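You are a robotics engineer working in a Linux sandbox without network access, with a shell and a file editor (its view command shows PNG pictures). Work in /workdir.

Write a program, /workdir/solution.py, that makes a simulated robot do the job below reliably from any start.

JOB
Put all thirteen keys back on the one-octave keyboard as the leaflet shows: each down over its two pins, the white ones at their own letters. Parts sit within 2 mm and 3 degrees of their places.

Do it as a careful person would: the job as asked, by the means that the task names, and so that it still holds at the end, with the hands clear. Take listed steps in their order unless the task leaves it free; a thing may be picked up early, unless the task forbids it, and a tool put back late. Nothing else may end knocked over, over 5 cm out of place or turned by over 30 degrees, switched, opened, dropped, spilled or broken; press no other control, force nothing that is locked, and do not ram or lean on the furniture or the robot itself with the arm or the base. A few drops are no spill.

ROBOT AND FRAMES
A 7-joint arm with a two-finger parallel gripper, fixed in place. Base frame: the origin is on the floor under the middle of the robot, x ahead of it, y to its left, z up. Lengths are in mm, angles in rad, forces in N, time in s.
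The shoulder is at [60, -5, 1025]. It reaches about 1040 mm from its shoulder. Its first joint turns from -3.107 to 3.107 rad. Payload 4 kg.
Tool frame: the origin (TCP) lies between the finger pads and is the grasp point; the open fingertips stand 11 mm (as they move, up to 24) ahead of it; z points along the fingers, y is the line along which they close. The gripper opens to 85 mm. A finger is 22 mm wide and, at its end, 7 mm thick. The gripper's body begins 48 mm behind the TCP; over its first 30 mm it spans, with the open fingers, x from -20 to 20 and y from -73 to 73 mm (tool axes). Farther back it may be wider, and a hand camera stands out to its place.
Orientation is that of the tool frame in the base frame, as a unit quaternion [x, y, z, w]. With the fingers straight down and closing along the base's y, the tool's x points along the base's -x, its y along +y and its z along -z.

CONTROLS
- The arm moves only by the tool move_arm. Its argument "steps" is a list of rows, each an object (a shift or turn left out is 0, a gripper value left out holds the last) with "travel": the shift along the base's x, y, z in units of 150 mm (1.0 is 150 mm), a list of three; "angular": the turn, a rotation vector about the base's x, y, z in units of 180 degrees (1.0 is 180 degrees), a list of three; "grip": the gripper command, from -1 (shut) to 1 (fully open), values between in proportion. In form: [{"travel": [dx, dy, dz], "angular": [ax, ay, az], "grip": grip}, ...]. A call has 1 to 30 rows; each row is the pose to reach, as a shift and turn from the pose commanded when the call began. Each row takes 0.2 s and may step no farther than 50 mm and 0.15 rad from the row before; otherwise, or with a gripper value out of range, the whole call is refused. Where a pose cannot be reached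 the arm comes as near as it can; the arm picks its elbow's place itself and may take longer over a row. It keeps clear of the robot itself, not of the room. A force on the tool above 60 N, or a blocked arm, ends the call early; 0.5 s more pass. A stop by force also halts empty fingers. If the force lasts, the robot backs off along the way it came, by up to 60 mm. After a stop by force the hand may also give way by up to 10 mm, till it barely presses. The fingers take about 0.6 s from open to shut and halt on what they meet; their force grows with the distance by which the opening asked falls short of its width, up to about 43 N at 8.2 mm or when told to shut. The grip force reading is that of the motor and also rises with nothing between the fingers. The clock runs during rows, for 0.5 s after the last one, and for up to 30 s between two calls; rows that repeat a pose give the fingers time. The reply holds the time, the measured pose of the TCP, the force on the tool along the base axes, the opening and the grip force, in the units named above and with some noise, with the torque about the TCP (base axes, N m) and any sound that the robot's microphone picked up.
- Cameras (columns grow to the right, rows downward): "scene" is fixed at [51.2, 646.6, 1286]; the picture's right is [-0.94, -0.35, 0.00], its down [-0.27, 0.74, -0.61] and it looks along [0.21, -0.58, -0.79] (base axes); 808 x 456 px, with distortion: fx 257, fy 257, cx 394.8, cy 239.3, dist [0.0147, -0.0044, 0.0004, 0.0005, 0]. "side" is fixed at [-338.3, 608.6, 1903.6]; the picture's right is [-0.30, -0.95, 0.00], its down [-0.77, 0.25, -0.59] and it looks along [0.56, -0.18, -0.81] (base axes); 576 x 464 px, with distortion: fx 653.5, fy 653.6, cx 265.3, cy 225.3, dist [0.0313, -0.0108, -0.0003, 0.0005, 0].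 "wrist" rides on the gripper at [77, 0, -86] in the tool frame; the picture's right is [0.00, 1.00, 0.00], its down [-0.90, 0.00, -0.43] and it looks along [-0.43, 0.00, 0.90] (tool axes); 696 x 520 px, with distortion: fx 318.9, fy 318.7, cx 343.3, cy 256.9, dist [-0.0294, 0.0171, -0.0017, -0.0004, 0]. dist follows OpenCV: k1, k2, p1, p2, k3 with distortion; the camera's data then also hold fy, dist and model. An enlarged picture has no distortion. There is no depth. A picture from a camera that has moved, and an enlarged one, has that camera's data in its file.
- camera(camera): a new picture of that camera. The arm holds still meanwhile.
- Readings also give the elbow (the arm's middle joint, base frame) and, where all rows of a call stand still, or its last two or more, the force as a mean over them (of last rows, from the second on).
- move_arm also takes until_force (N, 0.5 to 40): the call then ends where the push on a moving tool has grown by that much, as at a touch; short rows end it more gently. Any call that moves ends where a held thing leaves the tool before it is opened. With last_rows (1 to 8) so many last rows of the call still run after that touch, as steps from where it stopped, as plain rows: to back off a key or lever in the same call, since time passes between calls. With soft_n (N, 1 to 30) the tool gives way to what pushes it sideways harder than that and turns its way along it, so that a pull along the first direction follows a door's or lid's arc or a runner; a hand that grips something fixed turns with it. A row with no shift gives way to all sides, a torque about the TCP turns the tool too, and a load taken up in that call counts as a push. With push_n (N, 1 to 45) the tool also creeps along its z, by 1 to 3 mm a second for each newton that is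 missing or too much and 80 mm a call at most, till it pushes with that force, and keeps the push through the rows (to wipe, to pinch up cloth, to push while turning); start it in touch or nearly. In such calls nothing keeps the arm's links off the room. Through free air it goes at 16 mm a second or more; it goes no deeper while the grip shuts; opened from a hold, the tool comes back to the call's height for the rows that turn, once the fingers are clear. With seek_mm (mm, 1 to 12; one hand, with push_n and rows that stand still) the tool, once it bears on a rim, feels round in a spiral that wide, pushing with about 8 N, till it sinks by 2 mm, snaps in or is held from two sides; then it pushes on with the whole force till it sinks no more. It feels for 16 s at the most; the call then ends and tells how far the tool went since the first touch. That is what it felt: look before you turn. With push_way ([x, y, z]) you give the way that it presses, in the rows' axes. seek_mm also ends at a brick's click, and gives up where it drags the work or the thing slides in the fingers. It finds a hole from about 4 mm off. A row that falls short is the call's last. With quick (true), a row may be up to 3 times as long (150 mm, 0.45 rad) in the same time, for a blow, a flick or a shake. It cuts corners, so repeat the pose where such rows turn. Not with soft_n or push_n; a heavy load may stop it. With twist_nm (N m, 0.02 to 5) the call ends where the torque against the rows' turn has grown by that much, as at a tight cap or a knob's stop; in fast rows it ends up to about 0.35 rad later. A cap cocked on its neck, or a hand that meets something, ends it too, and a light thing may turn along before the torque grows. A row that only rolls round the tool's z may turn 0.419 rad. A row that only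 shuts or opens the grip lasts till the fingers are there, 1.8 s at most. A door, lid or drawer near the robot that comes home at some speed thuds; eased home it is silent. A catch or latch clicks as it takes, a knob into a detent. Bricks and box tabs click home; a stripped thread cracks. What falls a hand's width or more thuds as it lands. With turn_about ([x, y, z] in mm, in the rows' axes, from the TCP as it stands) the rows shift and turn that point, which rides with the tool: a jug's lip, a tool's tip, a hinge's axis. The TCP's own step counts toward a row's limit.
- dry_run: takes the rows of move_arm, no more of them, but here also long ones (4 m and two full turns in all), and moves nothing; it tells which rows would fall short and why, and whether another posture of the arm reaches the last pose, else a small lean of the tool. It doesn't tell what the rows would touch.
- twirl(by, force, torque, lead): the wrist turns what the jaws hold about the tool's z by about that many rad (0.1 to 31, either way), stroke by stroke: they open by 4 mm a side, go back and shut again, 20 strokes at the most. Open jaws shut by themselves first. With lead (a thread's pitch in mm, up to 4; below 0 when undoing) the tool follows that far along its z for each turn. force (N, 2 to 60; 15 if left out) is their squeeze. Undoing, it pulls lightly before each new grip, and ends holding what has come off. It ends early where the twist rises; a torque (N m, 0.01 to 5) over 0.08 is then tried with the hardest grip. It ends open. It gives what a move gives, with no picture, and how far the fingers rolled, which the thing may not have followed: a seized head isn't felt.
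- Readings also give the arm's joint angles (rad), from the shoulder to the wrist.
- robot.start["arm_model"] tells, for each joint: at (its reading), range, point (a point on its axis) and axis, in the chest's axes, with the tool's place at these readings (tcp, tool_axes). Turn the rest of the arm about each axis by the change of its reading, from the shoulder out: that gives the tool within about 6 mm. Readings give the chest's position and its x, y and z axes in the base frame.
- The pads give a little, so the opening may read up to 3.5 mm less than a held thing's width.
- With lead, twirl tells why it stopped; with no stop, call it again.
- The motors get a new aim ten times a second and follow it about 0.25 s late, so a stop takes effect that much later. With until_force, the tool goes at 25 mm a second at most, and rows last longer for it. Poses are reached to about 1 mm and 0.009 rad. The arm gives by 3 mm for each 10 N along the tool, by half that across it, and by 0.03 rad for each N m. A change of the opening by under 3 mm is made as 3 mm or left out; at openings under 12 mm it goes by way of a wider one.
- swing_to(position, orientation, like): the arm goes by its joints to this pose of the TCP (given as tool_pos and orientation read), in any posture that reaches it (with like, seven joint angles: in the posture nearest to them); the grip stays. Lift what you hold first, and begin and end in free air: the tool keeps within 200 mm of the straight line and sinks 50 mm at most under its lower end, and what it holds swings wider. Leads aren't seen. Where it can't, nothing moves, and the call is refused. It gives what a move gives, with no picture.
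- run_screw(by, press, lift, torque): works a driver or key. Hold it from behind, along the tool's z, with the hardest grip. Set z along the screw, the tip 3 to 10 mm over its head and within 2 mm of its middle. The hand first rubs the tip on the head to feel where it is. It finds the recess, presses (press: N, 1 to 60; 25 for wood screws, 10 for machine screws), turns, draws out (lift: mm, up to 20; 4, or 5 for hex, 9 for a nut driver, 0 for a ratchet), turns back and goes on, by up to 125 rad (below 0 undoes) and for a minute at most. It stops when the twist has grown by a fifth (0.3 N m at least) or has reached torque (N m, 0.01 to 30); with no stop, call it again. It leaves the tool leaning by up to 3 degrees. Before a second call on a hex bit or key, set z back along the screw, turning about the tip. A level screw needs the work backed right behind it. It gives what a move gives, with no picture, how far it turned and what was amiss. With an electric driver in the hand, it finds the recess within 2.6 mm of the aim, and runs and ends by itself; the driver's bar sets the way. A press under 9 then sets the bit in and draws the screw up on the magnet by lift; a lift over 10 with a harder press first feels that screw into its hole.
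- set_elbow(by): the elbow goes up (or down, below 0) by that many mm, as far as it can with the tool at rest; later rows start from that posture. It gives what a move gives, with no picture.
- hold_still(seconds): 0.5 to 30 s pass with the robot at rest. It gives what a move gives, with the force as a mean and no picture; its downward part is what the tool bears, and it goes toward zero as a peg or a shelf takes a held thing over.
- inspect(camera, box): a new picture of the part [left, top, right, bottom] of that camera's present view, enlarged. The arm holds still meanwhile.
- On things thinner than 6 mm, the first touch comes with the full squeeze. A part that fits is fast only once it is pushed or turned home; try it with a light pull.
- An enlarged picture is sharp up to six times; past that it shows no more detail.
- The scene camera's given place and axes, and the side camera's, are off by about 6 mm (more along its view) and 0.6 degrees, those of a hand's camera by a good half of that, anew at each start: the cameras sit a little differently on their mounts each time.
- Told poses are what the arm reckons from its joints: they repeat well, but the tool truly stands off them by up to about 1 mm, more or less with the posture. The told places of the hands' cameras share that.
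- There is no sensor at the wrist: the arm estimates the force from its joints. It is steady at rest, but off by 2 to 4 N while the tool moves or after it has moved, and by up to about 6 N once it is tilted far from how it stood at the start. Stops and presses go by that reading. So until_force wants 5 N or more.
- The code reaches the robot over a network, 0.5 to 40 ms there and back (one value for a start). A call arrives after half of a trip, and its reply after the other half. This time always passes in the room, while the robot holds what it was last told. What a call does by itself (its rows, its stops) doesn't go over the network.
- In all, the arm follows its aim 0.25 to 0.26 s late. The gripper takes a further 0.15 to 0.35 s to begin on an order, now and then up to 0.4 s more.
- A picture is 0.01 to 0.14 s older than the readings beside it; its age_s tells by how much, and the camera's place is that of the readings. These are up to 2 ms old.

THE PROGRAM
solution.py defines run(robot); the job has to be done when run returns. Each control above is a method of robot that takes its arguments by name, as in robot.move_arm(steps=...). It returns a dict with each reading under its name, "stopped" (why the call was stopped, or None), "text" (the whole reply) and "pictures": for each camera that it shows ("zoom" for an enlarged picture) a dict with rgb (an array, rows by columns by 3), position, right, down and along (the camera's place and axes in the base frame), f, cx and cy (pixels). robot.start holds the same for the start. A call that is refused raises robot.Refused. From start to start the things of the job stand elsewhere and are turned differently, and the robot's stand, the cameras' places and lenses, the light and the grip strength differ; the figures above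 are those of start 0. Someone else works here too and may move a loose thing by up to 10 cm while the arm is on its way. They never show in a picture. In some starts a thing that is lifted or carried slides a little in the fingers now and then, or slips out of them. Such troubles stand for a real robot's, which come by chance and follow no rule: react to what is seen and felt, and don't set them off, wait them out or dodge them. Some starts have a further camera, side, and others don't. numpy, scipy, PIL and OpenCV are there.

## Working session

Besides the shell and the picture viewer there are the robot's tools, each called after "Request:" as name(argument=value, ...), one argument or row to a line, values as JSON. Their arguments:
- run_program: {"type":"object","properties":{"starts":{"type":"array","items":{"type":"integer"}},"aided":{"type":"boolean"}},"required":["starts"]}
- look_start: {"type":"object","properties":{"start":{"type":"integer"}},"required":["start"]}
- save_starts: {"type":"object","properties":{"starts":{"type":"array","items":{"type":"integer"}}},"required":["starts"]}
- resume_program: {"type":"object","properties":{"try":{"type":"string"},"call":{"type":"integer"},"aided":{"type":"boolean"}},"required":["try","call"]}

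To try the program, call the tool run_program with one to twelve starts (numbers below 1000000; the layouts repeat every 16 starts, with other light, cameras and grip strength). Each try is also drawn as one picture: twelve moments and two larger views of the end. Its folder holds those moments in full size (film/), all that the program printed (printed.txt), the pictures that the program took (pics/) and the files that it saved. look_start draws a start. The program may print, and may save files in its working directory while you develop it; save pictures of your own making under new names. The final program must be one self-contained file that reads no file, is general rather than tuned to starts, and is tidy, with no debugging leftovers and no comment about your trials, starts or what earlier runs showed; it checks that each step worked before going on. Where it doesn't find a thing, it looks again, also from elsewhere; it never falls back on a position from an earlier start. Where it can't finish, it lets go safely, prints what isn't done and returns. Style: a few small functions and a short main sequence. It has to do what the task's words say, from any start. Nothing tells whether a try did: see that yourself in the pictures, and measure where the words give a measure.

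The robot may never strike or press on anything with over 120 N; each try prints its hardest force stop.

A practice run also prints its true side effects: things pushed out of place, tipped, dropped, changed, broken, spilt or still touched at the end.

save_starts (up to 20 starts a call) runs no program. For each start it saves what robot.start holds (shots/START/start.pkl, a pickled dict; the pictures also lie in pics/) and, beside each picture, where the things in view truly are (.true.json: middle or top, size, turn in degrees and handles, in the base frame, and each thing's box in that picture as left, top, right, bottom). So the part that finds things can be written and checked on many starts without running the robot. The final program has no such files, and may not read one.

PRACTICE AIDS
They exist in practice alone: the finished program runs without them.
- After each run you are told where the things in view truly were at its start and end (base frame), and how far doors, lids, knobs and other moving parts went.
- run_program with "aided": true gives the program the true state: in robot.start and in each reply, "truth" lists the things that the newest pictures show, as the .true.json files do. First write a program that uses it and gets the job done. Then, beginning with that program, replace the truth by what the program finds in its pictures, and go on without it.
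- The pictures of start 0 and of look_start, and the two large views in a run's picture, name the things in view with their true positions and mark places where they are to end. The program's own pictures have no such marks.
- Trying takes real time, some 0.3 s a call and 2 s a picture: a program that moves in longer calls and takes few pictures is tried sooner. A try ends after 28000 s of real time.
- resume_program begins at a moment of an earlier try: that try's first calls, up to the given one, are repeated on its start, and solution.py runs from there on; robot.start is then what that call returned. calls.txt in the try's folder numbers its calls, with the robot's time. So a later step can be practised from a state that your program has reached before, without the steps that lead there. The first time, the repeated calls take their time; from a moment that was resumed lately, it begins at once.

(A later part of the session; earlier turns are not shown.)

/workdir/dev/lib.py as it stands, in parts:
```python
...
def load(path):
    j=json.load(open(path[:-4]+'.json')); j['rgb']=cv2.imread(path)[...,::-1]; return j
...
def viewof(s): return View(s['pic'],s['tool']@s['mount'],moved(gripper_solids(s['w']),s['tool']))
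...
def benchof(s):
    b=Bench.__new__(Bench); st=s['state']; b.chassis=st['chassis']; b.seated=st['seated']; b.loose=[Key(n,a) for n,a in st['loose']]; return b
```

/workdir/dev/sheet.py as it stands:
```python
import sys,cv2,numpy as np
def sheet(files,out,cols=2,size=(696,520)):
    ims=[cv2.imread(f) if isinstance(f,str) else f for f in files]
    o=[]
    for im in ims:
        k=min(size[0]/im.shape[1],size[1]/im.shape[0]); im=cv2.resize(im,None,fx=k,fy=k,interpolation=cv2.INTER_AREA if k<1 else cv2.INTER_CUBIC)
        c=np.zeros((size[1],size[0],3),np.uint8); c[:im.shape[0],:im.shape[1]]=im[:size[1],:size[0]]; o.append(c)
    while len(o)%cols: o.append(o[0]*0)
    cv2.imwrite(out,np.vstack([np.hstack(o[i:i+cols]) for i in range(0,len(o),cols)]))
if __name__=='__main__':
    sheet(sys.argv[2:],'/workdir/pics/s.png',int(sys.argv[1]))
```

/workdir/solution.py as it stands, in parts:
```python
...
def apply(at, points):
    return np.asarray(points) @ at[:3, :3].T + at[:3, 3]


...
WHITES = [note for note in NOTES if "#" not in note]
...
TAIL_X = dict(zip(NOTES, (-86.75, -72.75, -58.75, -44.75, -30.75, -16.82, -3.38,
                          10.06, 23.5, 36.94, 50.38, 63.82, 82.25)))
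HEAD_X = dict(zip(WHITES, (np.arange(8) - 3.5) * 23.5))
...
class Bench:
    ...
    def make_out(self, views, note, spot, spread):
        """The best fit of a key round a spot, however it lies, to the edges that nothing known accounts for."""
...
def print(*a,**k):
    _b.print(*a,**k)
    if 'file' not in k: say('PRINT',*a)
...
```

```bash
cd /workdir; cat src/c_arm.py src/d_bench.py
```

```text
# ---------------------------------------------------------------- moving

WIDE_OPEN = 85.0
FROM_ABOVE = pose(turn=np.pi * unit(X + Y))  # the tool over a key: closing across it, the camera over its tail


class Trouble(Exception):
    """A step did not work."""


class Missing(Trouble):
    """A key was not found in a search of the whole bench."""


def tool_pose(state):
    return pose(state["tool_pos"], Rotation.from_quat(state["orientation"]).as_rotvec())


def plumb(tool):
    return turn_about(tool[:3, 3], swing(tool[:3, 2], -Z)) @ tool


class Arm:
    def __init__(self, robot):
        self.robot = robot
        self.state = self.at_rest = robot.start
        model = robot.start["arm_model"]
        shoulder, elbow, wrist = np.array(model["point"])[[1, 3, 5]]
        self.shoulder = shoulder + robot.start["chest position"]
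        self.span = norm(elbow - shoulder) + norm(wrist - elbow)
        self.wrist = -norm(model["tcp"] - wrist) * Z
        self.camera = View(robot.start["pictures"]["wrist"])
        self.camera.at = inv(self.tool) @ self.camera.at
        self.aim, self.readings = self.tool, 1  # the commanded pose, averaged from so many readings
        self.load = None  # the key in the fingers, in the tool frame

    @property
    def tool(self):
        return tool_pose(self.state)

    @property
    def opening(self):
        return self.state["gripper_width"]

    @property
    def contorted(self):
        """Whether the elbow has swung far aside or the wrist is bent over backward."""
        joints = self.state["joint angles"]
        return abs(joints[2]) > 1.5 or joints[5] < 0

    @property
    def load_solids(self):
        return moved(self.load.solids, self.tool) if self.load else []

    def holding_at(self, at):
        """The tool pose that brings the held key to that pose."""
        return at @ inv(self.load.at)

    def outward(self, point):
        return unit((point - self.shoulder) * (1, 1, 0))

    def stretch(self, tool):
        return norm(apply(tool, self.wrist) - self.shoulder) / self.span

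    def reaches(self, tool):
        return self.stretch(tool) < 0.98

    def at_ease(self, tool):
        """Whether the arm works well at that pose: a slanting tool has to point aside, at a middling stretch."""
        if tool[2, 2] < -0.9:
            return self.reaches(tool)
        return -0.1 < tool[:3, 2] @ self.outward(tool[:3, 3]) < 0.58 and 0.43 < self.stretch(tool) < 0.88

    def leaned(self, tool):
        """That pose, leaning about the fingertips as far as it takes to be in reach."""
        tips = apply(tool, 24 * Z)
        for lean in np.arange(0, 0.7, 0.02):
            leaning = turn_about(tips, lean * np.cross(self.outward(tips), Z)) @ tool
            if self.reaches(leaning):
                break
        return leaning

    def path(self, goal, pace):
        """Tool poses along a straight line, rolling the way that the last joint allows."""
        start = self.aim
        lean = swing(start[:3, 2], goal[:3, 2])
        roll = offset(pose(turn=lean) @ start, goal)[5]
        sweep = wrap(bearing(self.outward(goal[:3, 3])) - bearing(self.outward(start[:3, 3])))
        last_joint = self.state["joint angles"][6] - roll - sweep
        if abs(last_joint) > 3.3:
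            roll += 2 * np.pi * np.sign(last_joint)
        shift = goal[:3, 3] - start[:3, 3]
        count = int(max(norm(shift) / pace, np.hypot(norm(lean), roll) / 0.14)) + 1
        return [pose(shift * t) @ turn_about(start[:3, 3], lean * t) @ start @ pose(turn=roll * t * Z)
                for t in np.arange(1, count + 1) / count]

    def move(self, goal, pace=35, **options):
        """Goes to a tool pose by rows of that length; false if the arm was stopped or fell short."""
        for _ in range(0, len(self.path(goal, pace)), 26):
            part = self.path(goal, pace)[:29]
            rows = [{"travel": ((at[:3, 3] - self.aim[:3, 3]) / 150).tolist(),
                     "angular": (self.aim[:3, :3] @ offset(self.aim, at)[3:] / np.pi).tolist()} for at in part]
            self.state = self.robot.move_arm(steps=rows + rows[-1:], **options)
            miss = offset(part[-1], self.tool)
            self.readings = min(self.readings + 1, 5) if norm(miss[:3]) < 1.8 and not self.state["stopped"] else 1
            self.aim = part[-1] @ pose(*np.split(miss / self.readings, 2))
            if self.load and self.opening < 6:
                raise Trouble("it slipped out of the fingers")
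            if self.state["stopped"] or norm(miss[:3]) > 5 or norm(miss[3:]) > 0.04:
                return False
        return True

    def swing_to(self, joints):
        start, model = self.robot.start, self.robot.start["arm_model"]
        at = tool_pose(start)
        for point, axis, turn in list(zip(model["point"], model["axis"], joints - model["at"]))[::-1]:
            at = turn_about(np.add(point, start["chest position"]), np.multiply(turn, axis)) @ at
        self.state = self.robot.swing_to(position=at[:3, 3].tolist(), like=joints.tolist(),
                                         orientation=Rotation.from_matrix(at[:3, :3]).as_quat().tolist())
        self.aim, self.readings = self.tool, 1

    def unwind(self):
        """Lifts the hand and swings the arm into a plain posture with the elbow up, in stages if need be."""
        turn = bearing(self.outward(self.aim[:3, 3])) - 0.15 * self.state["joint angles"][0]
        perch = apply(pose(self.shoulder, turn * Z), (500, 0, 100))
        self.move(self.leaned(pose(max(perch[2] - 120 - self.aim[2, 3], 0) * Z) @ self.aim))
        self.move(pose(perch - self.aim[:3, 3]) @ plumb(self.aim))
        plain, raised = np.array([(turn, 0.3, 0, 1.25, 0, 1.59, 0), (0, -0.4, 0, 0, 0, 0, 0)])
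        for count in (1, 6, 1, 4, 1):
            joints = np.array(self.state["joint angles"])
            with suppress(self.robot.Refused):
                for t in np.arange(1, count + 1) / count:
                    self.swing_to(joints + t * (plain - joints) + np.sin(np.pi * t) * raised)
                return

    def grip(self, opening):
        self.state = self.robot.move_arm(steps=[{"grip": min(2 * opening / WIDE_OPEN - 1, 1)}] * 3)

    def look(self, points=None):
        """A picture from the hand camera once the arm has settled, enlarged round the given points."""
        if self.state is not self.at_rest:
            self.state = self.at_rest = self.robot.hold_still(seconds=0.5)
        low, high = np.zeros(2), self.camera.size
        if points is not None:
            pixels = self.camera.pixels(apply(inv(self.tool), points)).clip(low, high)
            size = high * np.clip(((np.ptp(pixels, axis=0) + 40) / high).max(), 0.25, 1)
            low = ((pixels.min(axis=0) + pixels.max(axis=0) - size) / 2).clip(0, high - size)
            high = low + size
        reply = self.robot.inspect(camera="wrist", box=[int(v) for v in (*low, *high)])
        return View(reply["pictures"]["zoom"], self.tool @ self.camera.at, moved(gripper_solids(self.opening), self.tool))

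    def over(self, point, distance, heading=0.0, lean=0.24):
        """The tool pose that shows a point from above; at heading 0 the camera is on the tool's far side."""
        out = self.outward(point)
        tool = pose(turn=lean * np.cross(out, Z)) @ pose(turn=(bearing(out) + heading) * Z) @ pose(turn=np.pi * X)
        tool[:3, 3] = point - apply(tool @ self.camera.at, distance * unit(Z - 0.22 * Y))
        while not self.reaches(pose(10 * out) @ tool) and norm((tool[:3, 3] - self.shoulder)[:2]) > 400:
            tool[:3, 3] -= 10 * out
        return tool


# ---------------------------------------------------------------- knowing where things are

MAT_THICKNESS = 6.0
# Where to look for keys: right of and beyond the chassis, as seen from the robot, and the camera's heading.
STATIONS = ((270, -60, 0), (270, 90, 0), (-270, -60, 0), (-270, 90, 0), (-420, -90, 0.7), (-170, 0, -1.2),
            (0, -80, 0), (0, 60, 0), (170, 0, 1.2), (420, -90, -0.7))


class Bench:
    """The chassis, the notes seated in it and the loose keys, as last seen."""

    def __init__(self, arm):
        self.arm, self.chassis = arm, None
        self.seated, self.loose = [], []
        self.footprints = []  # points of the things that have lain on the mat
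        self.lost = None  # a key that has gone astray, as last known

    @property
    def mat(self):
        return self.chassis[2, 3]

    @property
    def keyboard(self):
        return Shape(MARKS.edges, keyboard_shape(*self.seated).solids)

    @property
    def to_do(self):
        return [note for note in WHITES + BLACKS if note not in self.seated]

    def off_keyboard(self, at):
        """How far a pose lies beside the chassis; below 0 over it."""
        return (abs(offset(self.chassis, at)[:2]) - (125, 92)).max()

    def seat(self, note):
        return Key(note, self.chassis @ SEAT[note])

    @property
    def table(self):
        return np.array([[0, 0, 1, MAT_THICKNESS + 2 - self.mat]])

    def solids(self, near, pins=False):
        solids = moved(self.keyboard.solids + PINS * pins, self.chassis) + [s for key in self.loose for s in key.solids]
        return [self.table] + [planes for planes in solids if distances(near[:3, 3], [planes]) < (180 if pins else 100)]

    def room(self, tool, opening):
        """How far the hand would be from the nearest thing."""
        return distances(apply(tool, hand_points(opening)), self.solids(tool, pins=True)).min()

    def lacking(self, notes):
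        """Those of the notes for which no key is seated or known."""
        spare, lacking = [SHAPE[key.note] for key in self.loose], []
        for note in (note for note in notes if note not in self.seated):
            if SHAPE[note] in spare:
                spare.remove(SHAPE[note])
            else:
                lacking.append(note)
        return lacking

    def travel(self, goal):
        """Goes up, across and down, so that the hand and its load pass over all that is known."""
        arm = self.arm
        points = np.r_[hand_points(20), arm.load.points] if arm.load else hand_points(20)
        tops = [key.points[:, 2].max() for key in [self.lost, *self.loose, *map(self.seat, self.seated)] if key]
        for attempt in range(3):
            path = arm.path(goal, 35)
            cruise = max([self.mat + 42, *tops]) + 15 - min((points @ at[2, :3]).min() for at in path)
            up, across, over = (pose(max(cruise - at[2, 3], 0) * Z) @ at for at in (arm.aim, path[len(path) // 2], goal))
            # From one slant to another the wrist stays clear of its limits by way of the vertical.
            slants = min(up[2, 2], goal[2, 2]) > -0.85 and up[:3, 2] @ goal[:3, 2] < 0.95
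            way = compress((up, plumb(across), over), (arm.aim[2, 3] < cruise - 4, slants, goal[2, 3] < cruise - 4))
            if all(arm.move(arm.leaned(at)) for at in [*way, goal]):
                return
            if attempt or arm.state["stopped"]:
                arm.unwind()
        raise Trouble("the arm was held up on its way")

    def sight_chassis(self, view, guess, tilt=0.003):
        rough, _ = fit([view], OUTLINE, slide_onto(view, OUTLINE, guess), 8, LEVEL)
        keyboard, hidden = self.keyboard, self.arm.load_solids
        return fit([view], keyboard, slide_onto(view, keyboard, rough, hidden), 3, (20, 20, 20, tilt, tilt, 0.1), hidden)

    def find_chassis(self, pictures):
        """Looks closely wherever the pictures suggest the chassis, and then all round the robot."""
        arm, known = self.arm, self.chassis is not None
        heights = [self.mat] if known else np.arange(600, 951, 30)
        spots = sorted((spot_chassis(View(picture), heights) for picture in pictures), key=lambda spot: -spot[0])
        leads = [self.chassis[:3, 3]] if known else []
        leads += [at[:3, 3] for contrast, at in spots if contrast > 0.38]
        leads += [apply(pose((*arm.shoulder[:2], 800), turn * Z), 520 * X) for turn in (0, 0.6, 1.2, 0.3, -0.6, -1.2)]
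        for lead in leads:
            (self.travel if known else arm.move)(arm.over(lead, 380))
            view = arm.look()
            _, guess = spot_chassis(view, heights)
            if not known:
                _, guess = spot_chassis(view, guess[2, 3] + np.arange(-20, 21, 10))
            at, score = self.sight_chassis(view, guess)
            if score > 0.6:
                self.chassis = levelled(at, self.mat if known else at[2, 3])
                return
        raise Trouble("the chassis is not to be seen")

    def chassis_in_place(self, view):
        """Checks the chassis in a close picture; if it has been moved, finds it again."""
        at, score = fit([view], self.keyboard, self.chassis, 3, (3, 3, 1, 0.003, 0.003, 0.02), self.arm.load_solids)
        if score > 0.6:
            self.chassis = levelled(at, self.mat)
        else:
            self.find_chassis(self.arm.robot.camera(camera="scene")["pictures"].values())
        return score > 0.6

    def calibrate(self):
        """Finds how the hand camera truly sits, from its own fingertips and the chassis seen from several sides."""
        arm, sightings, own_views = self.arm, [], []
        for distance, heading, lean in ((235, 1.5, 0.25), (250, 0, 0), (290, 0, 0.4), (250, -0.7, 0.1), (235, -1.5, 0.25)):
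            self.travel(arm.over(apply(self.chassis, 25 * Z), distance, heading, lean))
            view = arm.look()
            at, score = self.sight_chassis(view, self.chassis, tilt=0.1)
            if score > 0.65:
                sightings.append((arm.tool, inv(view.at) @ at))
            view.at, view.blinds = arm.camera.at, []
            own_views.append(view)
        tips, score = fit(own_views, FINGERTIPS, np.eye(4), 8, (8, 8, 8, 1e-4, 1e-4, 0.03))
        corners, pads = oblong(-90, 90, -60, 70, 30), [(8, 45, 6), (8, -45, 6)]

        def poses(x):
            return arm.camera.at @ pose(x[:3], x[3:6]), self.chassis @ pose(x[6:9], x[9] * Z)

        def misfit(x):
            mount, chassis = poses(x)
            gaps = [apply(tool @ mount @ seen, corners) - apply(chassis, corners) for tool, seen in sightings]
            squint = unit(apply(inv(mount), pads)) - unit(apply(inv(arm.camera.at) @ tips, pads))
            return np.r_[np.ravel(gaps), 650 * (score > 0.6) * squint.ravel()]

        result = least_squares(misfit, np.zeros(10))
        good = len(sightings) >= 4 and result.fun.std() < 1
        if good:
            arm.camera.at, self.chassis = poses(result.x)
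        return good

    def measure(self, views, guess, error, freedom=TUMBLED):
        """Fits a loose key to pictures. It can neither lie inside another thing nor let the keyboard show through."""
        solids = self.solids(guess.at)
        key = fit_key(views, guess, error, freedom, solids)
        key.score -= 1.5 * max(seen_through(key, keyboard_shape(*self.seated), self.chassis) - 0.15, 0)
        key.score -= 0.1 * max(-3 - distances(key.points, solids).min(), 0)
        key.score -= 0.2 * max(-distances(apply(key.at, SPINE[key.note]), solids).min(), 0)
        return key

    def recognise(self, view, guesses):
        """The best fit to the picture from these rough guesses."""
        solids = self.solids(guesses[0].at)
        slid = [Key(guess.note, slide_onto(view, SHAPE[guess.note], guess.at, solids)) for guess in guesses]
        return best(self.measure([view], guess, 4) for guess in slid)

    def laid_flat(self, view, guess):
        """The best fit to the picture of a key that lies flat on the mat or on the table."""
        heights = self.mat + HALF[guess.note][2] - np.array([0, MAT_THICKNESS])
        return best(self.measure([view], Key(guess.note, levelled(guess.at, height)), 4, FLAT) for height in heights)

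    def add(self, key):
        self.loose.append(key)
        if abs(key.at[2, 1]) < 0.035 and abs(key.at[2, 3] - HALF[key.note][2] - self.mat) < 3:
            self.footprints.extend(key.points)

    def places(self, note, attitude):
        """Many chance ways for a key in that attitude to rest on the mat, clear of other things."""
        points = np.array([*apply(self.chassis, OUTLINE.edges["at"]), *self.footprints])
        area = [solid([*(points - 200 * Z), *(points + 200 * Z)])]
        spots = CHANCE.uniform(points.min(axis=0), points.max(axis=0), (12000, 3))
        spots[:, 2] = self.mat + 10
        things = [*moved(MARKS.solids, self.chassis), *(planes for key in self.loose for planes in key.solids)]
        room = np.minimum(distances(spots, things), -distances(spots, area)).clip(max=20)
        spots[:, 2] = self.mat - Key(note, attitude).points[:, 2].min()
        return [Key(note, pose(spot, CHANCE.uniform(-np.pi, np.pi) * Z) @ attitude) for spot in spots[room.argsort()[-1500:]]]

    def upright(self, spot, notes):
        """The ways in which keys for these notes might lie upright along a spot on the mat."""
        return [Key(note, levelled(spot, self.mat + HALF[note][2]) @ pose(turn=turn * Z)) for note in notes for turn in (0, np.pi)]

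    def scan(self, view, colour):
        """Adds the lacking keys of one colour that lie upright beside the keyboard, confirmed by enlarged pictures."""
        def kinds():
            return self.lacking(colour)[:None if colour is WHITES else 1]

        def wanted(at):
            unclaimed = all(distances(at[:3, 3], key.solids) > 4 for key in self.loose)
            return kinds() and unclaimed and self.off_keyboard(at) > 0 and unit(view.at[:3, 3] - at[:3, 3])[2] > 0.7

        spots = filter(wanted, spot_keys(view, colour[0], self.mat + 14))
        rough = [self.recognise(view, self.upright(spot, kinds()[:1] + kinds()[1:][-1:])) for spot in spots]
        for key in ranked(rough)[:6]:
            if key.score > 0.35 and wanted(key.at):
                key = self.recognise(self.arm.look(key.points), self.upright(key.at, kinds()))
                if key.score > 0.8:
                    self.add(key)

    def stations(self):
        """Level poses that between them cover the bench, each with the heading of the camera for it."""
        ahead = pose(self.chassis[:3, 3], (bearing(self.arm.outward(self.chassis[:3, 3])) - np.pi / 2) * Z)
        return [(ahead @ pose((x, y, 0)), heading) for x, y, heading in STATIONS]

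    def survey(self, notes, stations):
        """Looks down from one station after another until there are keys for these notes."""
        for spot, heading in stations:
            if self.lacking(notes):
                with suppress(Trouble):
                    self.travel(self.arm.over(spot[:3, 3], 360, heading))
                    view = self.arm.look()
                    for colour in (WHITES, BLACKS):
                        self.scan(view, colour)

    def make_out(self, views, note, spot, spread):
        """The best fit of a key round a spot, however it lies, to the edges that nothing known accounts for."""
        known = joined([(keyboard_shape(*self.seated), self.chassis), (OUTLINE, self.chassis),
                        *((SHAPE[key.note], key.at) for key in self.loose)])
        maps, solids = [strange_edges(view, known) for view in views], [self.table, *known.solids]

        def merit(poses, blur):
            free = distances(apply_each(poses, SPINE[note]), solids).min(axis=1) > 1
            return free * np.sqrt(np.prod([edge_support(*pair, note, poses, blur) for pair in zip(views, maps)], axis=0))

        def measure(guess, error):
            key = self.measure(views, guess, error)
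            key.score -= 2 * max(0.45 - merit(key.at[None], 1)[0], 0)
            return key

        return hunt(measure, [Key(note, at) for at in sift(scattered(note, spot, spread, solids), merit)])

    def look_round(self, note, spot, spread):
        """Looks at a spot from both sides for a key that lies so near to it."""
        views = []
        for x in (-85, 85):
            self.travel(spot @ pose((x, -10, 175)) @ FROM_ABOVE)
            views.append(self.arm.look(apply(spot, oblong(-1, 1, -1, 1, 0.3) * (spread + HALF[note][1]))))
        return self.make_out(views, note, spot, spread)

    def rummage(self, notes, spots):
        """Searches round one spot after another for lacking keys of one kind; returns those that stay doubtful."""
        doubtful = []
        for spot in spots:
            if self.lacking(notes):
                with suppress(Trouble):
                    key = self.look_round(notes[0], spot, 130)
                    if key.score > 0.25:
                        key = self.look_round(notes[0], levelled(key.at, self.mat), 25)
                    (self.add if key.score > 0.58 else doubtful.append)(key)
        return doubtful

    def find(self, note):
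        """A loose key for that note, the nearest to the keyboard; searches while one of its kind is lacking."""
        kind = [note] if note in WHITES else BLACKS
        last_seen = [levelled(self.lost.at, self.mat)] if self.lost else []
        if self.lost and self.lost.score > 0.6 and self.lost not in self.loose:
            self.add(self.lost)
        self.survey(kind, [(spot, 0) for spot in last_seen])
        doubtful = self.rummage(kind, [*last_seen, self.chassis])
        self.survey(kind, self.stations())
        doubtful += self.rummage(kind, [spot for spot, _ in self.stations()])
        if self.lacking(kind) and doubtful and best(doubtful).score > 0.4:
            self.add(best(doubtful))
        keys = [key for key in self.loose if SHAPE[key.note] is SHAPE[note]]
        if not keys:
            raise Missing("no key for it is to be seen")
        return min(keys, key=lambda key: self.off_keyboard(key.at) + 500 * key.at[2, 2])
```

```bash
cd /workdir; cat src/e_job.py; ls dev; cat dev/ed.py
```

```text
# ---------------------------------------------------------------- handling a key

RELEASE = 4.0  # how much the fingers open to let go
ON_PINS = 9.0  # at this height over its seat a key has both pins in its holes


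def quarter_turn(up):
    """The roll about a key's length that brings its top round to the face nearest that direction."""
    return np.pi / 2 * np.round(np.arctan2(up[0], up[2]) / (np.pi / 2))


def grasp(key, roll, along, depth, slanted=False):
    """The tool pose that holds a key from the face at that roll, and the key's width there."""
    face = pose(turn=roll * Y)
    width, _, height = 2 * HALF[key.note] @ abs(face[:3, :3])
    tips = pose((0, along + 16 * (key.note in WHITES), height / 2 - min(depth, height - 2.5)))
    if slanted:
        tips = tips @ pose(7.8 * Z, -np.pi / 4 * X) @ pose(turn=np.pi * Z)
    return key.at @ face @ tips @ pose(tip_ahead(width) * Z) @ FROM_ABOVE, width


def slanted_grasp(key):
    """A key that is not upright is taken at a slant and stood on its head, and then taken at a slant from its top."""
    return grasp(key, 0 if key.stands else quarter_turn(key.at[2, :3]), 0, 20, slanted=True)


def plan_grasp(bench, key, attempt):
    """The tool pose, the key's width and the opening for a grasp that there is room for, here and at the seat."""
    arm, roll = bench.arm, quarter_turn(key.at[2, :3])
    depths = (11, 6.5, 5) if key.note in WHITES else (15, 8, 5)
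    alongs = np.roll((0, 8, -8, 16, -20, HALF[key.note][1] / 2), -attempt)
    grasps = [] if key.stands else [grasp(key, roll, along, depth) for depth, along in product(depths, alongs)]
    slanted, width = slanted_grasp(key)
    if key.stands or roll and arm.at_ease(slanted) and abs(slanted[2, 1]) < 0.15 and key.at[2, 3] < bench.mat + 18:
        grasps.insert(0, (slanted, width))

    def room(plan):
        tool, width, opening = plan
        at_seat = pose((ON_PINS - 1) * Z) @ bench.seat(key.note).at @ inv(key.at) @ tool
        crowded = key.note in WHITES and key.at[2, 2] > 0.8
        return min(bench.room(tool, opening), bench.room(at_seat, width + RELEASE) if crowded else 1, 1)

    plans = [(arm.leaned(tool), width, width + gap) for (tool, width), gap in product(grasps, (14, 6)) if tool[2, 2] < -0.5]
    if not plans:
        raise Trouble("it cannot be taken from above")
    return max(plans, key=room)


def approach(bench, key, attempt):
    """Hovers over a key until a close picture confirms what it is and how it lies."""
    arm = bench.arm
    for _ in range(3):
        bench.travel(plan_grasp(bench, key, attempt)[0] @ pose(-50 * Z))
        notes = WHITES if key.note in WHITES and key.at[2, 2] > 0.8 else [key.note]
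        seen = bench.recognise(arm.look(key.points), [Key(note, key.at) for note in notes])
        unmoved = best(bench.measure([key.view, seen.view], guess, 4) for guess in (key, seen))
        flat = ranked(bench.laid_flat(seen.view, guess) for guess in (key, seen) if guess.at[2, 2] > 0.8)
        seen = best([*flat, unmoved, seen], margin=0.12)
        if seen.score < 0.45:
            raise Trouble("it is no longer where it was seen")
        if seen.note != key.note:
            bench.loose = [other for other in bench.loose if other.note != seen.note] + [seen]
            raise Trouble(f"the key taken for it is the {seen.note}")
        key, change = seen, abs(seen.points - key.points).max()
        if change < 5:
            break
    return key


def pick_up(bench, key, attempt):
    arm = bench.arm
    bench.loose.remove(key)
    bench.lost = Key(key.note, key.at)
    bench.lost = key = approach(bench, key, attempt)
    tool, width, opening = plan_grasp(bench, key, attempt)
    arm.grip(opening)
    arrived = arm.move(tool @ pose(-28 * Z)) and arm.move(tool, 3, until_force=10)
    if not arrived and offset(tool, arm.tool)[2] < (-3 if attempt < 2 else -15):
        raise Trouble("the fingers met something on the way down")
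    arm.grip(0)
    # The pads centre the key and bring two of its faces in line with them.
    at = inv(arm.tool) @ key.at
    across = max((*at[:3, :3].T, *-at[:3, :3].T), key=lambda axis: axis[1])
    at = turn_about(20 * Z, swing(across, Y)) @ at
    held = Key(key.note, arm.tool @ pose(-at[1, 3] * Y) @ at)
    if abs(arm.opening - width) > 3 or fit_key([arm.look(held.points)], held, 4, between_pads(at)).score < 0.35:
        raise Trouble("the fingers did not close on it as planned")
    arm.load, bench.lost = held.seen_from(arm.tool), None


def between_pads(at):
    """The freedom of a key at that pose in the tool frame: it may slide on the pads and turn between them."""
    across = abs(at[1, :3]) > 0.7
    return np.r_[np.where(across, 0.4, 6), np.where(across, 0.1, 0.004)]


def check_load(arm):
    """Measures how the key sits in the fingers, where it may have slid."""
    note, tool, at = arm.load.note, arm.tool, arm.load.at
    view = arm.look(apply(tool, arm.load.points))
    slides = [pose((shift, 0, 0)) @ turn_about(20 * Z, turn * Y) for shift, turn in product((0, -12, 12), (0, -0.25, 0.25))]
    key = best([fit_key([view], Key(note, tool @ slide @ at), 6, between_pads(at)) for slide in slides], margin=0.08)
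    if key.score > 0.35:
        arm.load = key.seen_from(tool)
    return key.score > 0.35


def let_go(arm):
    arm.load = None
    arm.grip(arm.opening + RELEASE)
    arm.move(arm.leaned(arm.aim @ pose(-45 * Z)), 10)
    arm.grip(WIDE_OPEN)


def set_down(bench):
    """Puts the held key on a free place of the mat, a step nearer to lying upright."""
    arm, note = bench.arm, bench.arm.load.note
    roll, slanted = quarter_turn(-arm.load.at[2, :3]), arm.load.at[2, 1] < -0.55

    def merit(key):
        tools = [arm.holding_at(key.at), slanted_grasp(key)[0]][:2 if roll else 1]
        if not all(map(arm.at_ease, tools)):
            return -100
        room = distances(key.points, bench.solids(key.at, pins=True)[1:]).min()
        return min(room, 25, *(bench.room(pose(10 * Z) @ tool, 45) for tool in tools)) + min(room, 40) / 10

    key = max(bench.places(note, pose(turn=np.pi / 2 * X if roll and slanted else -roll * Y)), key=merit)
    bench.travel(arm.holding_at(pose(35 * Z) @ key.at))
    check_load(arm)
    arm.move(arm.leaned(arm.holding_at(pose(-0.5 * Z) @ key.at)), 2.5, until_force=8)
    key = Key(note, arm.tool @ arm.load.at)
    let_go(arm)
    key.view = arm.look(key.points)
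    bench.loose.append(key)


def lower_onto_pins(bench, note):
    arm = bench.arm
    clear_of_neighbour = 0.4 * X * (note in WHITES)
    for nudge in (0 * X, 0 * X, 0.8 * X, -0.8 * X, 1.2 * Y, -1.2 * Y):
        # Held here, both ends of the key stand out against the keyboard.
        bench.travel(arm.holding_at(bench.seat(note).at @ pose((0, 14, 42))))
        if not bench.chassis_in_place(arm.look()):
            continue
        if not check_load(arm):
            raise Trouble("it cannot be made out in the fingers")
        home = arm.holding_at(bench.seat(note).at @ pose(clear_of_neighbour + nudge))
        free = [h for h in np.arange(0.5, ON_PINS - 0.5, 0.5) if bench.room(pose(h * Z) @ home, arm.opening + RELEASE / 2) > 0.3]
        if not free or not arm.reaches(home):
            raise Trouble("it has to be gripped anew")
        with suppress(Trouble):  # a key that slips out here may still land on its pins
            if arm.move(pose(22 * Z) @ home, 5, until_force=10):
                arm.move(pose(free[0] * Z) @ home, 2, until_force=10)
        if arm.tool[2, 3] - home[2, 3] < ON_PINS or arm.opening < 6:
            bench.lost = bench.seat(note)
            return let_go(arm)
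    raise Trouble("it does not go onto its pins")


def press_home(bench, note):
    """Presses a key down; true if its top is then felt at the right height."""
    arm = bench.arm
    spots = [grasp(bench.seat(note), 0, along, 0)[0] for along in (-8, -56)]
    tool = max(spots, key=lambda spot: min(bench.room(pose(3 * Z) @ spot, 0), 2))
    bench.travel(pose(35 * Z) @ tool)
    arm.grip(0)
    arm.move(arm.leaned(pose(-8 * Z) @ tool), 2, until_force=8)
    height = arm.tool[2, 3] - tool[2, 3]
    arm.move(arm.leaned(pose(45 * Z) @ tool))
    arm.grip(WIDE_OPEN)
    return abs(height) < 1.5


def look_at_seat(bench, note):
    """Whether a key is seen over its seat, and whether all the way down."""
    seat = bench.seat(note)
    others = moved(MARKS.solids, bench.chassis) + [s for one in bench.seated if one != note for s in bench.seat(one).solids]
    key = fit_key([bench.arm.look(seat.points)], seat, 2.5, (0.2, 0.2, 3, 0.03, 0.01, 0.005), others)
    there = key.score > 0.45
    return there, there and abs(key.points - seat.points).max() < 1.8


def is_seated(bench, note):
    """Looks at a note's seat from aside, and presses its key if that stands high."""
    for _ in range(3):
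        bench.travel(bench.chassis @ pose((-65 * np.sign(TAIL_X[note]), -10, 140)) @ FROM_ABOVE)
        if bench.chassis_in_place(bench.arm.look()):
            there, down = look_at_seat(bench, note)
            return down or there and press_home(bench, note)
    raise Trouble("the keyboard cannot be made out")


def free_the_hand(bench):
    """Sets down what is held, or notes where it fell, and backs away with open fingers."""
    arm = bench.arm
    if arm.load and arm.opening > 6:
        with suppress(Trouble):
            return set_down(bench)
    if arm.load:
        bench.lost, arm.load = Key(arm.load.note, arm.tool @ arm.load.at), None
        if arm.opening > 6:
            arm.move(pose((bench.mat - arm.tool[2, 3]) * Z) @ arm.aim, 3, until_force=8)
    let_go(arm)


# ---------------------------------------------------------------- the job

def fit_one(bench, note, attempt):
    """Takes a key for that note a step on: nearer to upright, or into its seat."""
    arm = bench.arm
    if arm.contorted:
        arm.unwind()
    pick_up(bench, bench.find(note), attempt)
    if arm.load.at[2, 2] > -0.85:
        return set_down(bench)
    lower_onto_pins(bench, note)
    if not is_seated(bench, note):
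        raise Trouble("it did not come down in its seat")
    bench.seated.append(note)
    bench.lost = None


def put_back(bench, note):
    """Works on one note until its key is seen in its seat."""
    setbacks = 0
    for _ in range(16):
        if note in bench.seated:
            return
        try:
            fit_one(bench, note, attempt=setbacks)
        except Trouble as trouble:
            print(f"{note}: {trouble}")
            setbacks += 1
            free_the_hand(bench)
            if isinstance(trouble, Missing) or setbacks > 7:
                return


def get_bearings(bench):
    bench.arm.unwind()
    for _ in range(3):
        bench.find_chassis(bench.arm.robot.start["pictures"].values())
        if bench.calibrate():
            return bench.survey(NOTES, bench.stations())
    raise Trouble("the pictures of the chassis do not agree")


def look_it_over(bench):
    """Checks that each key is still in its seat, and takes the hand away."""
    bench.seated = [note for note in NOTES if note in bench.seated and is_seated(bench, note)]
    bench.travel(bench.arm.over(bench.chassis[:3, 3], 300))


def run(robot):
    bench = Bench(Arm(robot))
    try:
        get_bearings(bench)
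        for _ in range(2):
            for note in 2 * WHITES + BLACKS:
                put_back(bench, note)
            look_it_over(bench)
            if not bench.to_do:
                break
    except (Trouble, robot.Refused) as trouble:
        print(f"Stopped: {trouble}")
        free_the_hand(bench)
    print(f"Not done: {', '.join(bench.to_do)}" if bench.to_do else "All thirteen keys are in their seats.")
base.py
black.pkl
cal.py
cal005.pkl
cal005b.pkl
ed.py
geo0.py
geo1.py
geo2.py
geo3.py
h2.pkl
joints.py
kb122.pkl
kbcases.pkl
kbcases.py
lib.py
mkresume.py
odd.py
onkb.py
onkb2.py
onkb3.py
rec.py
resume_blacks.py
rounds.pkl
rum.py
sheet.py
show.py
t.py
t1.py
t2.py
t3.py
t_black.py
t_black2.py
t_cal.py
t_cal2.py
t_ch.py
t_far.py
t_fk.py
t_fk2.py
t_flat.py
t_ins.py
t_j.py
t_k0.py
t_k1.py
t_k2.py
t_k3.py
t_k4.py
t_key.py
t_plan.py
t_rel.py
t_rep.py
t_spot.py
t_wander.py
thru.py
trace.py
txt.py
z_gather.py
z_main1.py
z_test.py
A,B,C,D,E=[f'/workdir/src/{n}.py' for n in ('a_parts','b_vision','c_arm','d_bench','e_job')]
T='/workdir/dev/trace.py'
def sub(path, old, new):
    s=open(path).read(); assert s.count(old)==1,(path,old,s.count(old)); open(path,'w').write(s.replace(old,new))
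def between(path, start, end, new):
    s=open(path).read(); assert s.count(start)==1,(start,s.count(start)); i=s.index(start); j=s.index(end,i) if end else len(s)
    open(path,'w').write(s[:i]+new+s[j:])
```

```bash
cd /workdir; cat dev/t_k3.py; echo ------; cat dev/t_k4.py; echo ------; cat dev/trace.py; echo -----; cat dev/rec.py; cat dev/odd.py; nproc; ls runs | tail -20
```

```text
from lib import *
for a in sys.argv[1:]: exec(a)
C=[c for c in pickle.load(open('kbcases.pkl','rb'))]
for c in C:
    b=benchof(c); note=c['note']; views=[viewof(c['shots'][0]),viewof(c['shots'][2])]
    t=(c['truth'] or [dict(centre=(0,0,0),tilt=-1)])[0]; mid=((HEAD_X[note]-TAIL_X[note]) if note in WHITES else 0,0,0)
    err=lambda at: norm(apply(at,mid)-t['centre'])
    t0=time.time(); k=b.make_out(views,note,b.chassis,130)
    print(c['run'][-4:],c['call'],note,f'final {k.score:.2f} m {getattr(k,"m",0):.2f} e {err(k.at):.0f} tilt {np.degrees(np.arccos(k.at[2,2])):.0f}/{t["tilt"]} {time.time()-t0:.1f}s')
------
from lib import *
ims=[]; cases=[]
for d in sorted(glob.glob('/workdir/runs/02[16]*')):
    run=d.split('/')[-1]; S=shots(run)
    for i,s in enumerate(S):
        if 'round' in s:
            cases.append(dict(run=run,call=s['call'],note=s['note'],state=s['state'],shots=S[i-1:i+1],round=s['round'],seen=s['seen'],truth=s['truth']))
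            if s['note'] in WHITES or s['round'][1]>30: continue
            b=benchof(s); V=[viewof(q) for q in S[i-1:i+1]]; g=Key(s['note'],s['seen']); sol=b.solids(g.at)
            k=fit_key(V,g,1,TUMBLED,sol)
            print(run[-4:],s['call'],'fit',[round(float(fit([v],SHAPE[g.note],g.at,1,(.01,)*3+(1e-4,)*3,sol)[1]),2) for v in V],'thru %.2f'%seen_through(k,keyboard_shape(*b.seated),b.chassis),'in %.1f'%distances(k.points,sol).min(),'meas %.2f'%b.measure(V,g,1).score)
            if (run[-4:],s['call']) in (('7139',303),('7139',734),('7139',431)): 
                for v in V: v.rgb=255*(v.rgb/255)**.6
                ims.append([draw(v,[(SHAPE[g.note],g.at)],1) for v in V])
pickle.dump(cases,open('rounds.pkl','wb'))
sheet([i[j] for j in (0,1) for i in ims],'/workdir/pics/s.png',3,(600,450))
------

# ---- development tracing and injected drops
import time as _time, builtins as _b
DEG=np.array([1,1,1,57.3,57.3,57.3])
def brief(at): return f"{at[:3,3].round(1)} yaw {np.degrees(wrap(bearing(at[:3,1])-np.pi/2)):.1f} pitch {np.degrees(np.arcsin(np.clip(at[2,1],-1,1))):.1f} roll {np.degrees(np.arctan2(-at[2,0],at[2,2])):.1f}"
def kb(k): return 'None' if k is None else f'{k.note} {k.score:.2f} {brief(k.at)}'+_err(k)
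def _err(k):
    T=REC.truth
    if not T: return ''
    T=T['things'] if isinstance(T,dict) else T
    c=apply(k.at,((HEAD_X[k.note]-TAIL_X[k.note]) if k.note in WHITES else 0,0,0))
    return ' err %.0f'%min([norm(np.array(t['centre'])-c) for t in T if t['name'].startswith('white' if k.note in WHITES else 'black')]+[99])
def print(*a,**k):
    _b.print(*a,**k)
    if 'file' not in k: say('PRINT',*a)
def _wrap(owner,name,after=None,before=None):
    f=owner[name] if isinstance(owner,dict) else getattr(owner,name)
    def g(*a,**k):
        c=before(*a,**k) if before else None
        r=f(*a,**k)
        if after: after(r,c,*a,**k)
        return r
    owner.__setitem__(name,g) if isinstance(owner,dict) else setattr(owner,name,g)
G=globals()
def _state(b): return dict(chassis=b.chassis,seated=list(b.seated),loose=[(k.note,k.at) for k in b.loose])
_wrap(Bench,'sight_chassis',lambda r,c,*a,**k: say('sight',round(r[1],2),brief(r[0])))
_wrap(Bench,'calibrate',lambda r,c,b: (say('mount',r,b.arm.camera.at[:3,3],brief(b.chassis)),REC.note(mount=b.arm.camera.at,chassis=b.chassis)))
_wrap(G,'least_squares',lambda r,c,*a,**k: say('rms',r.fun.std().round(2),r.x[3:6]*57.3))
def _rec(r,c,b,view,guesses):
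    if view.f>340: say('  recognise',len(guesses),kb(r)); REC.note(note=r.note,seen=r.at,state=_state(b),guess=guesses[0].at)
_wrap(Bench,'recognise',_rec)
_wrap(Bench,'add',lambda r,c,b,k: say('add',kb(k)))
_wrap(Bench,'scan',None,lambda b,*a,**k: REC.note(state=_state(b)))
def _hunt(r,c,b,n,spot,spread):
    say('ROUND',spread,kb(r),f'{_time.process_time()-c:.0f}s')
    REC.note(note=r.note,seen=r.at,round=(spot,spread),state=_state(b))
_wrap(Bench,'look_round',_hunt,lambda *a: _time.process_time())
_wrap(Arm,'unwind',lambda r,c,a: say('UNWIND',np.array(c),np.array(a.state['joint angles'])),lambda a: a.state['joint angles'])
_wrap(Bench,'chassis_in_place',lambda r,c,b,v: say(' chassis',r,round(LAST['fit'][1],2),offset(c,b.chassis)*DEG),lambda b,v: b.chassis)
LAST={}
_wrap(G,'fit',lambda r,c,*a,**k: LAST.update(fit=r))
def _fk(r,c,views,guess,*a,**k):
    LAST.update(key=r,guess=guess)
_wrap(G,'fit_key',_fk)
_wrap(G,'approach',lambda r,c,b,k,a: say('hover',kb(r)))
_wrap(G,'pick_up',lambda r,c,b,k,a: (say('picked',b.arm.opening,b.arm.state['finger_force'],round(LAST['key'].score,2),offset(LAST['guess'].at,LAST['key'].at)*DEG),REC.note(note=k.note,seen=LAST['key'].at)))
_wrap(G,'check_load',lambda r,c,arm: (say('held',arm.load.note,r,round(arm.load.score,2),offset(c,arm.load.at)*DEG),REC.note(note=arm.load.note,seen=arm.tool@arm.load.at,held=c)),lambda arm: arm.load.at)
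_wrap(G,'look_at_seat',lambda r,c,b,n: (say('placed',n,*map(bool,r),round(LAST['key'].score,2),offset(LAST['guess'].at,LAST['key'].at)*DEG),REC.note(note=n,seen=LAST['key'].at,state=_state(b),seatcheck=1)))
_wrap(G,'press_home',lambda r,c,b,n: say('PRESS',n,r))
_wrap(G,'set_down',lambda r,c,b: say('SETDOWN',kb(b.loose[-1]),np.array(b.arm.state['joint angles'])))
_wrap(G,'let_go',None,lambda arm: arm.load and say(' let go',brief(arm.tool@arm.load.at)))
if DROPS:
    _lower=lower_onto_pins; _done=[]; MAXDROPS=1; TMIN=.1
    def lower_onto_pins(bench,note):
        arm=bench.arm; rng=np.random.default_rng(int(abs(arm.tool[:3,3].sum())*10))
        if _done.count(note)<MAXDROPS and rng.random()<DROPS:
            _done.append(note); t=min(rng.uniform(TMIN,1.1),1); goal=arm.leaned(arm.holding_at(bench.seat(note).at@pose((0,14,42))))
            arm.move(arm.leaned(pose((goal[2,3]-arm.aim[2,3])*Z)@arm.aim))
            path=arm.path(goal,35)[:28]; k=max(int(t*len(path))-1,0)
            rows=[{"travel":((at[:3,3]-arm.aim[:3,3])/150).tolist(),"angular":(arm.aim[:3,:3]@offset(arm.aim,at)[3:]/np.pi).tolist()} for at in path[:k+3]]
            rows[k]['grip']=-.2
            say('INJECT',note,round(t,2)); arm.state=arm.robot.move_arm(steps=rows+[dict(rows[-1],grip=-.2)]*2) if len(rows)<29 else arm.robot.move_arm(steps=rows)
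            arm.aim,arm.readings=arm.tool,1; bench.lost,arm.load=Key(note,arm.tool@arm.load.at),None
            raise Trouble('injected drop')
        _done.append(note)
        return _lower(bench,note)
-----


# ---- development recorder
import pickle as _pickle
np.set_printoptions(precision=2,suppress=True,linewidth=200)
class _Rec:
    def __init__(s,r):
        s._r=r; s.start=r.start; s.Refused=r.Refused; s.n=0; s.truth=None; s.f=open('rec.pkl','wb'); s._put('start',{},r.start)
    def _put(s,name,kw,out):
        o=dict(out); o['pictures']={c:dict(p,rgb=cv2.imencode('.png',np.ascontiguousarray(p['rgb']))[1]) for c,p in out.get('pictures',{}).items()}
        _pickle.dump((name,kw,o),s.f); s.f.flush()
    def note(s,**kw): s._put('note',kw,{})
    def __getattr__(s,name):
        def call(**kw):
            out=getattr(s._r,name)(**kw); s.n+=1; s.truth=out.get('truth'); s._put(name,kw,out)
            extra=[l for l in out['text'].split('\n') if l.split(':')[0] not in ('clock','tool_pos','orientation','ft_force','moment','gripper_width','finger_force','joint angles','elbow',"joints allow a turn about the tool's z of",'chest position','chest axes')]
            extra=[l for l in extra if 'mean' not in l]
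            if name!='inspect' and (extra or out['stopped']): say('   #',name,extra or out['stopped'])
            return out
        return call
def say(*a):
    with open('log.txt','a') as f: print(f'[{REC.n}]',*a,file=f)
_run=run
def run(robot):
    global REC
    REC=_Rec(robot); _run(REC)
import signal; signal.signal(signal.SIGPIPE,signal.SIG_DFL)
import sys,re,glob
def nums(s): return [float(x) for x in re.findall(r'-?\d+\.\d*(?:e-?\d+)?',s)]
for d in sorted(glob.glob('/workdir/runs/'+sys.argv[1])):
    print('==',d.split('/')[-1]); lo={}
    for l in open(d+'/log.txt'):
        l=l.rstrip(); b=l[l.index(']')+1:].strip(); w=b.split()[0]; n=nums(b); show=True
        if w in('sight','recognise','let','mount'): show=b.startswith('mount False')
        elif w=='rms': show=n[0]>.5; lo['rms']=n[0]
        elif w in('add','hover'): show=n[0]<.65; lo[w]=min(lo.get(w,1),n[0])
        elif w=='picked': show=n[2]<.6; lo[w]=min(lo.get(w,1),n[2]); lo['grip']=n[1]
        elif w=='chassis': show='False' in b or max(map(abs,n[1:]))>1; lo[w]=min(lo.get(w,1),n[0])
        elif w=='held': show=n[0]<.6 or max(map(abs,n[1:]))>3; lo[w]=min(lo.get(w,1),n[0])
        elif w=='placed': show='False' in b or n[0]<.58; lo[w]=min(lo.get(w,1),n[0])
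        elif w=='SETDOWN': l=l[:l.index('err')+6].replace(' 0.00 ',' ')
        elif w=='UNWIND': show=not l.startswith('[3]')
        elif w=='#': l=l[:75]
        if 'injected drop' in b: show=False
        if show: print(re.sub(' +',' ',l).replace(' yaw ',' y').replace(' pitch ',' p').replace(' roll ',' r')[:100])
    print('  min',lo)
2
018_start6011
019_start7003
019_start7020
019_start7037
019_start7054
020_start7003
020_start7020
020_start7037
020_start7054
021_start7020
021_start7037
021_start7071
022_start7020
023_start7020
024_start7020
025_start7020
026_start7088
026_start7105
026_start7122
026_start7139
```

```bash
cd /workdir/dev; cat lib.py | head -70; cat > t_k5.py <<'EOF'
from lib import *
import solution
for a in sys.argv[1:]: exec(a)
C=pickle.load(open('rounds.pkl','rb'))
for c in C:
    b=benchof(c); note=c['note']; views=[viewof(s) for s in c['shots']]
    T=c['truth']; T=T['things'] if isinstance(T,dict) else (T or [])
    T=[t for t in T if t['name'].startswith('white' if note in WHITES else 'black')]
    mid=((HEAD_X[note]-TAIL_X[note]) if note in WHITES else 0,0,0)
    t0=time.time(); k=b.make_out(views,note,*c['round'])
    t=min(T,key=lambda t:norm(apply(k.at,mid)-t['centre']),default=None)
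    print(c['run'][-4:],c['call'],note,c['round'][1],f'{k.score:.2f} e {norm(apply(k.at,mid)-t["centre"]) if t else -1:.0f} tilt {np.degrees(np.arccos(k.at[2,2])):.0f}/{t and t.get("tilt")} {time.time()-t0:.0f}s',flush=True)
EOF
(timeout 560 python3 t_k5.py > /tmp/k5a.txt 2>&1 &) ; timeout 560 python3 t_k5.py "solution.seen_through=lambda *a:0" > /tmp/k5b.txt 2>&1; sleep 20; paste /tmp/k5a.txt /tmp/k5b.txt | column -t | cut -c1-130
```

```text
import glob,json,pickle,sys,time
exec(''.join(open(f).read() for f in sorted(glob.glob('/workdir/src/[a-y]_*.py'))))
sys.path[:0]=['/workdir','/workdir/dev']
from sheet import sheet
np.set_printoptions(precision=2,suppress=True,linewidth=200)
def load(path):
    j=json.load(open(path[:-4]+'.json')); j['rgb']=cv2.imread(path)[...,::-1]; return j
def draw(view,items,k=2,gain=1):
    im=cv2.resize((view.rgb[...,::-1]*gain).clip(0,255).astype(np.uint8),None,fx=k,fy=k,interpolation=cv2.INTER_CUBIC)
    for it in items:
        shape,at=it[:2]; e=shape.edges; eye=apply(inv(at),view.at[:3,3]); s=unit(eye-e['at'])
        P=apply(at,e['at']+unit(np.cross(e['along'],s))*e['radius'][:,None])
        ok=view.shows(P,moved(shape.solids,at)+list(it[3] if len(it)>3 else []))&((e['faces']*s[:,None]).sum(2)>0.03).any(1)
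        for u in view.pixels(P[ok]): cv2.circle(im,tuple(((u*k+(k-1)/2)*16).astype(int)),8*k,(255,0,255),-1,cv2.LINE_AA,4)
        if len(it)>2: cv2.putText(im,it[2],tuple((view.pixels(at[:3,3])*k).astype(int)),0,.35*k,(0,255,255),1,cv2.LINE_AA)
    return im
def off(a,b): return offset(a,b)*[1,1,1,57.3,57.3,57.3]
def records(run):
    f=open(glob.glob(f'/workdir/runs/{run}/rec.pkl')[0],'rb'); out=[]
    while True:
        try: n,kw,o=pickle.load(f)
        except Exception: return out
        for p in o['pictures'].values(): p['rgb']=cv2.imdecode(p['rgb'],1)
        out.append((n,kw,o))
def toolof(st): return pose(st['tool_pos'],Rotation.from_quat(st['orientation']).as_rotvec())
def shots(run):
    out=[]; i=-1; mount=None; ch=None
    for n,kw,o in records(run):
        if n=='note':
            if 'mount' in kw: mount=kw['mount']; ch=kw['chassis']
            else: out[-1].update(kw)
            continue
        i+=1
        if 'tool_pos' in o: st=o
        if n=='start': mount=inv(toolof(st))@View(o['pictures']['wrist']).at if 'wrist' in o['pictures'] else None
        if n=='inspect': out.append(dict(pic=o['pictures']['zoom'],tool=toolof(st),w=st['gripper_width'],truth=o.get('truth'),call=i,mount=mount,ch=ch))
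    return out
def viewof(s): return View(s['pic'],s['tool']@s['mount'],moved(gripper_solids(s['w']),s['tool']))
def recal(S):
    ch=S[8]['ch']; M0=S[1]['mount']; sights=[]; own=[]
    for s in S[1:6]:
        v=viewof(s)
        rough,_=fit([v],OUTLINE,slide_onto(v,OUTLINE,ch),8,LEVEL)
        at,sc=fit([v],MARKS,slide_onto(v,MARKS,rough),3,(20,20,20,.1,.1,.1))
        sights.append((s['tool'],inv(v.at)@at)); own.append(View(s['pic'],M0))
    corners=oblong(-90,90,-60,70,30); pads=np.array([(8,45,6),(8,-45,6)])
    tips,score=fit(own,FINGERTIPS,np.eye(4),8,(8,8,8,1e-4,1e-4,.03))
    def poses(x): return M0@pose(x[:3],x[3:6]),ch@pose(x[6:9],x[9]*Z)
    def misfit(x):
        m,c=poses(x)
        return np.r_[np.ravel([apply(t@m@seen,corners)-apply(c,corners) for t,seen in sights]),650*(unit(apply(inv(m),pads))-unit(apply(inv(M0)@tips,pads))).ravel()]
    m,c=poses(least_squares(misfit,np.zeros(10)).x)
    for s in S[6:]:
        s['mount']=m; s['ch']=c
        if 'state' in s: s['state']['chassis']=c
    return S
def benchof(s):
    b=Bench.__new__(Bench); st=s['state']; b.chassis=st['chassis']; b.seated=st['seated']; b.loose=[Key(n,a) for n,a in st['loose']]; return bbash: column: command not found
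```

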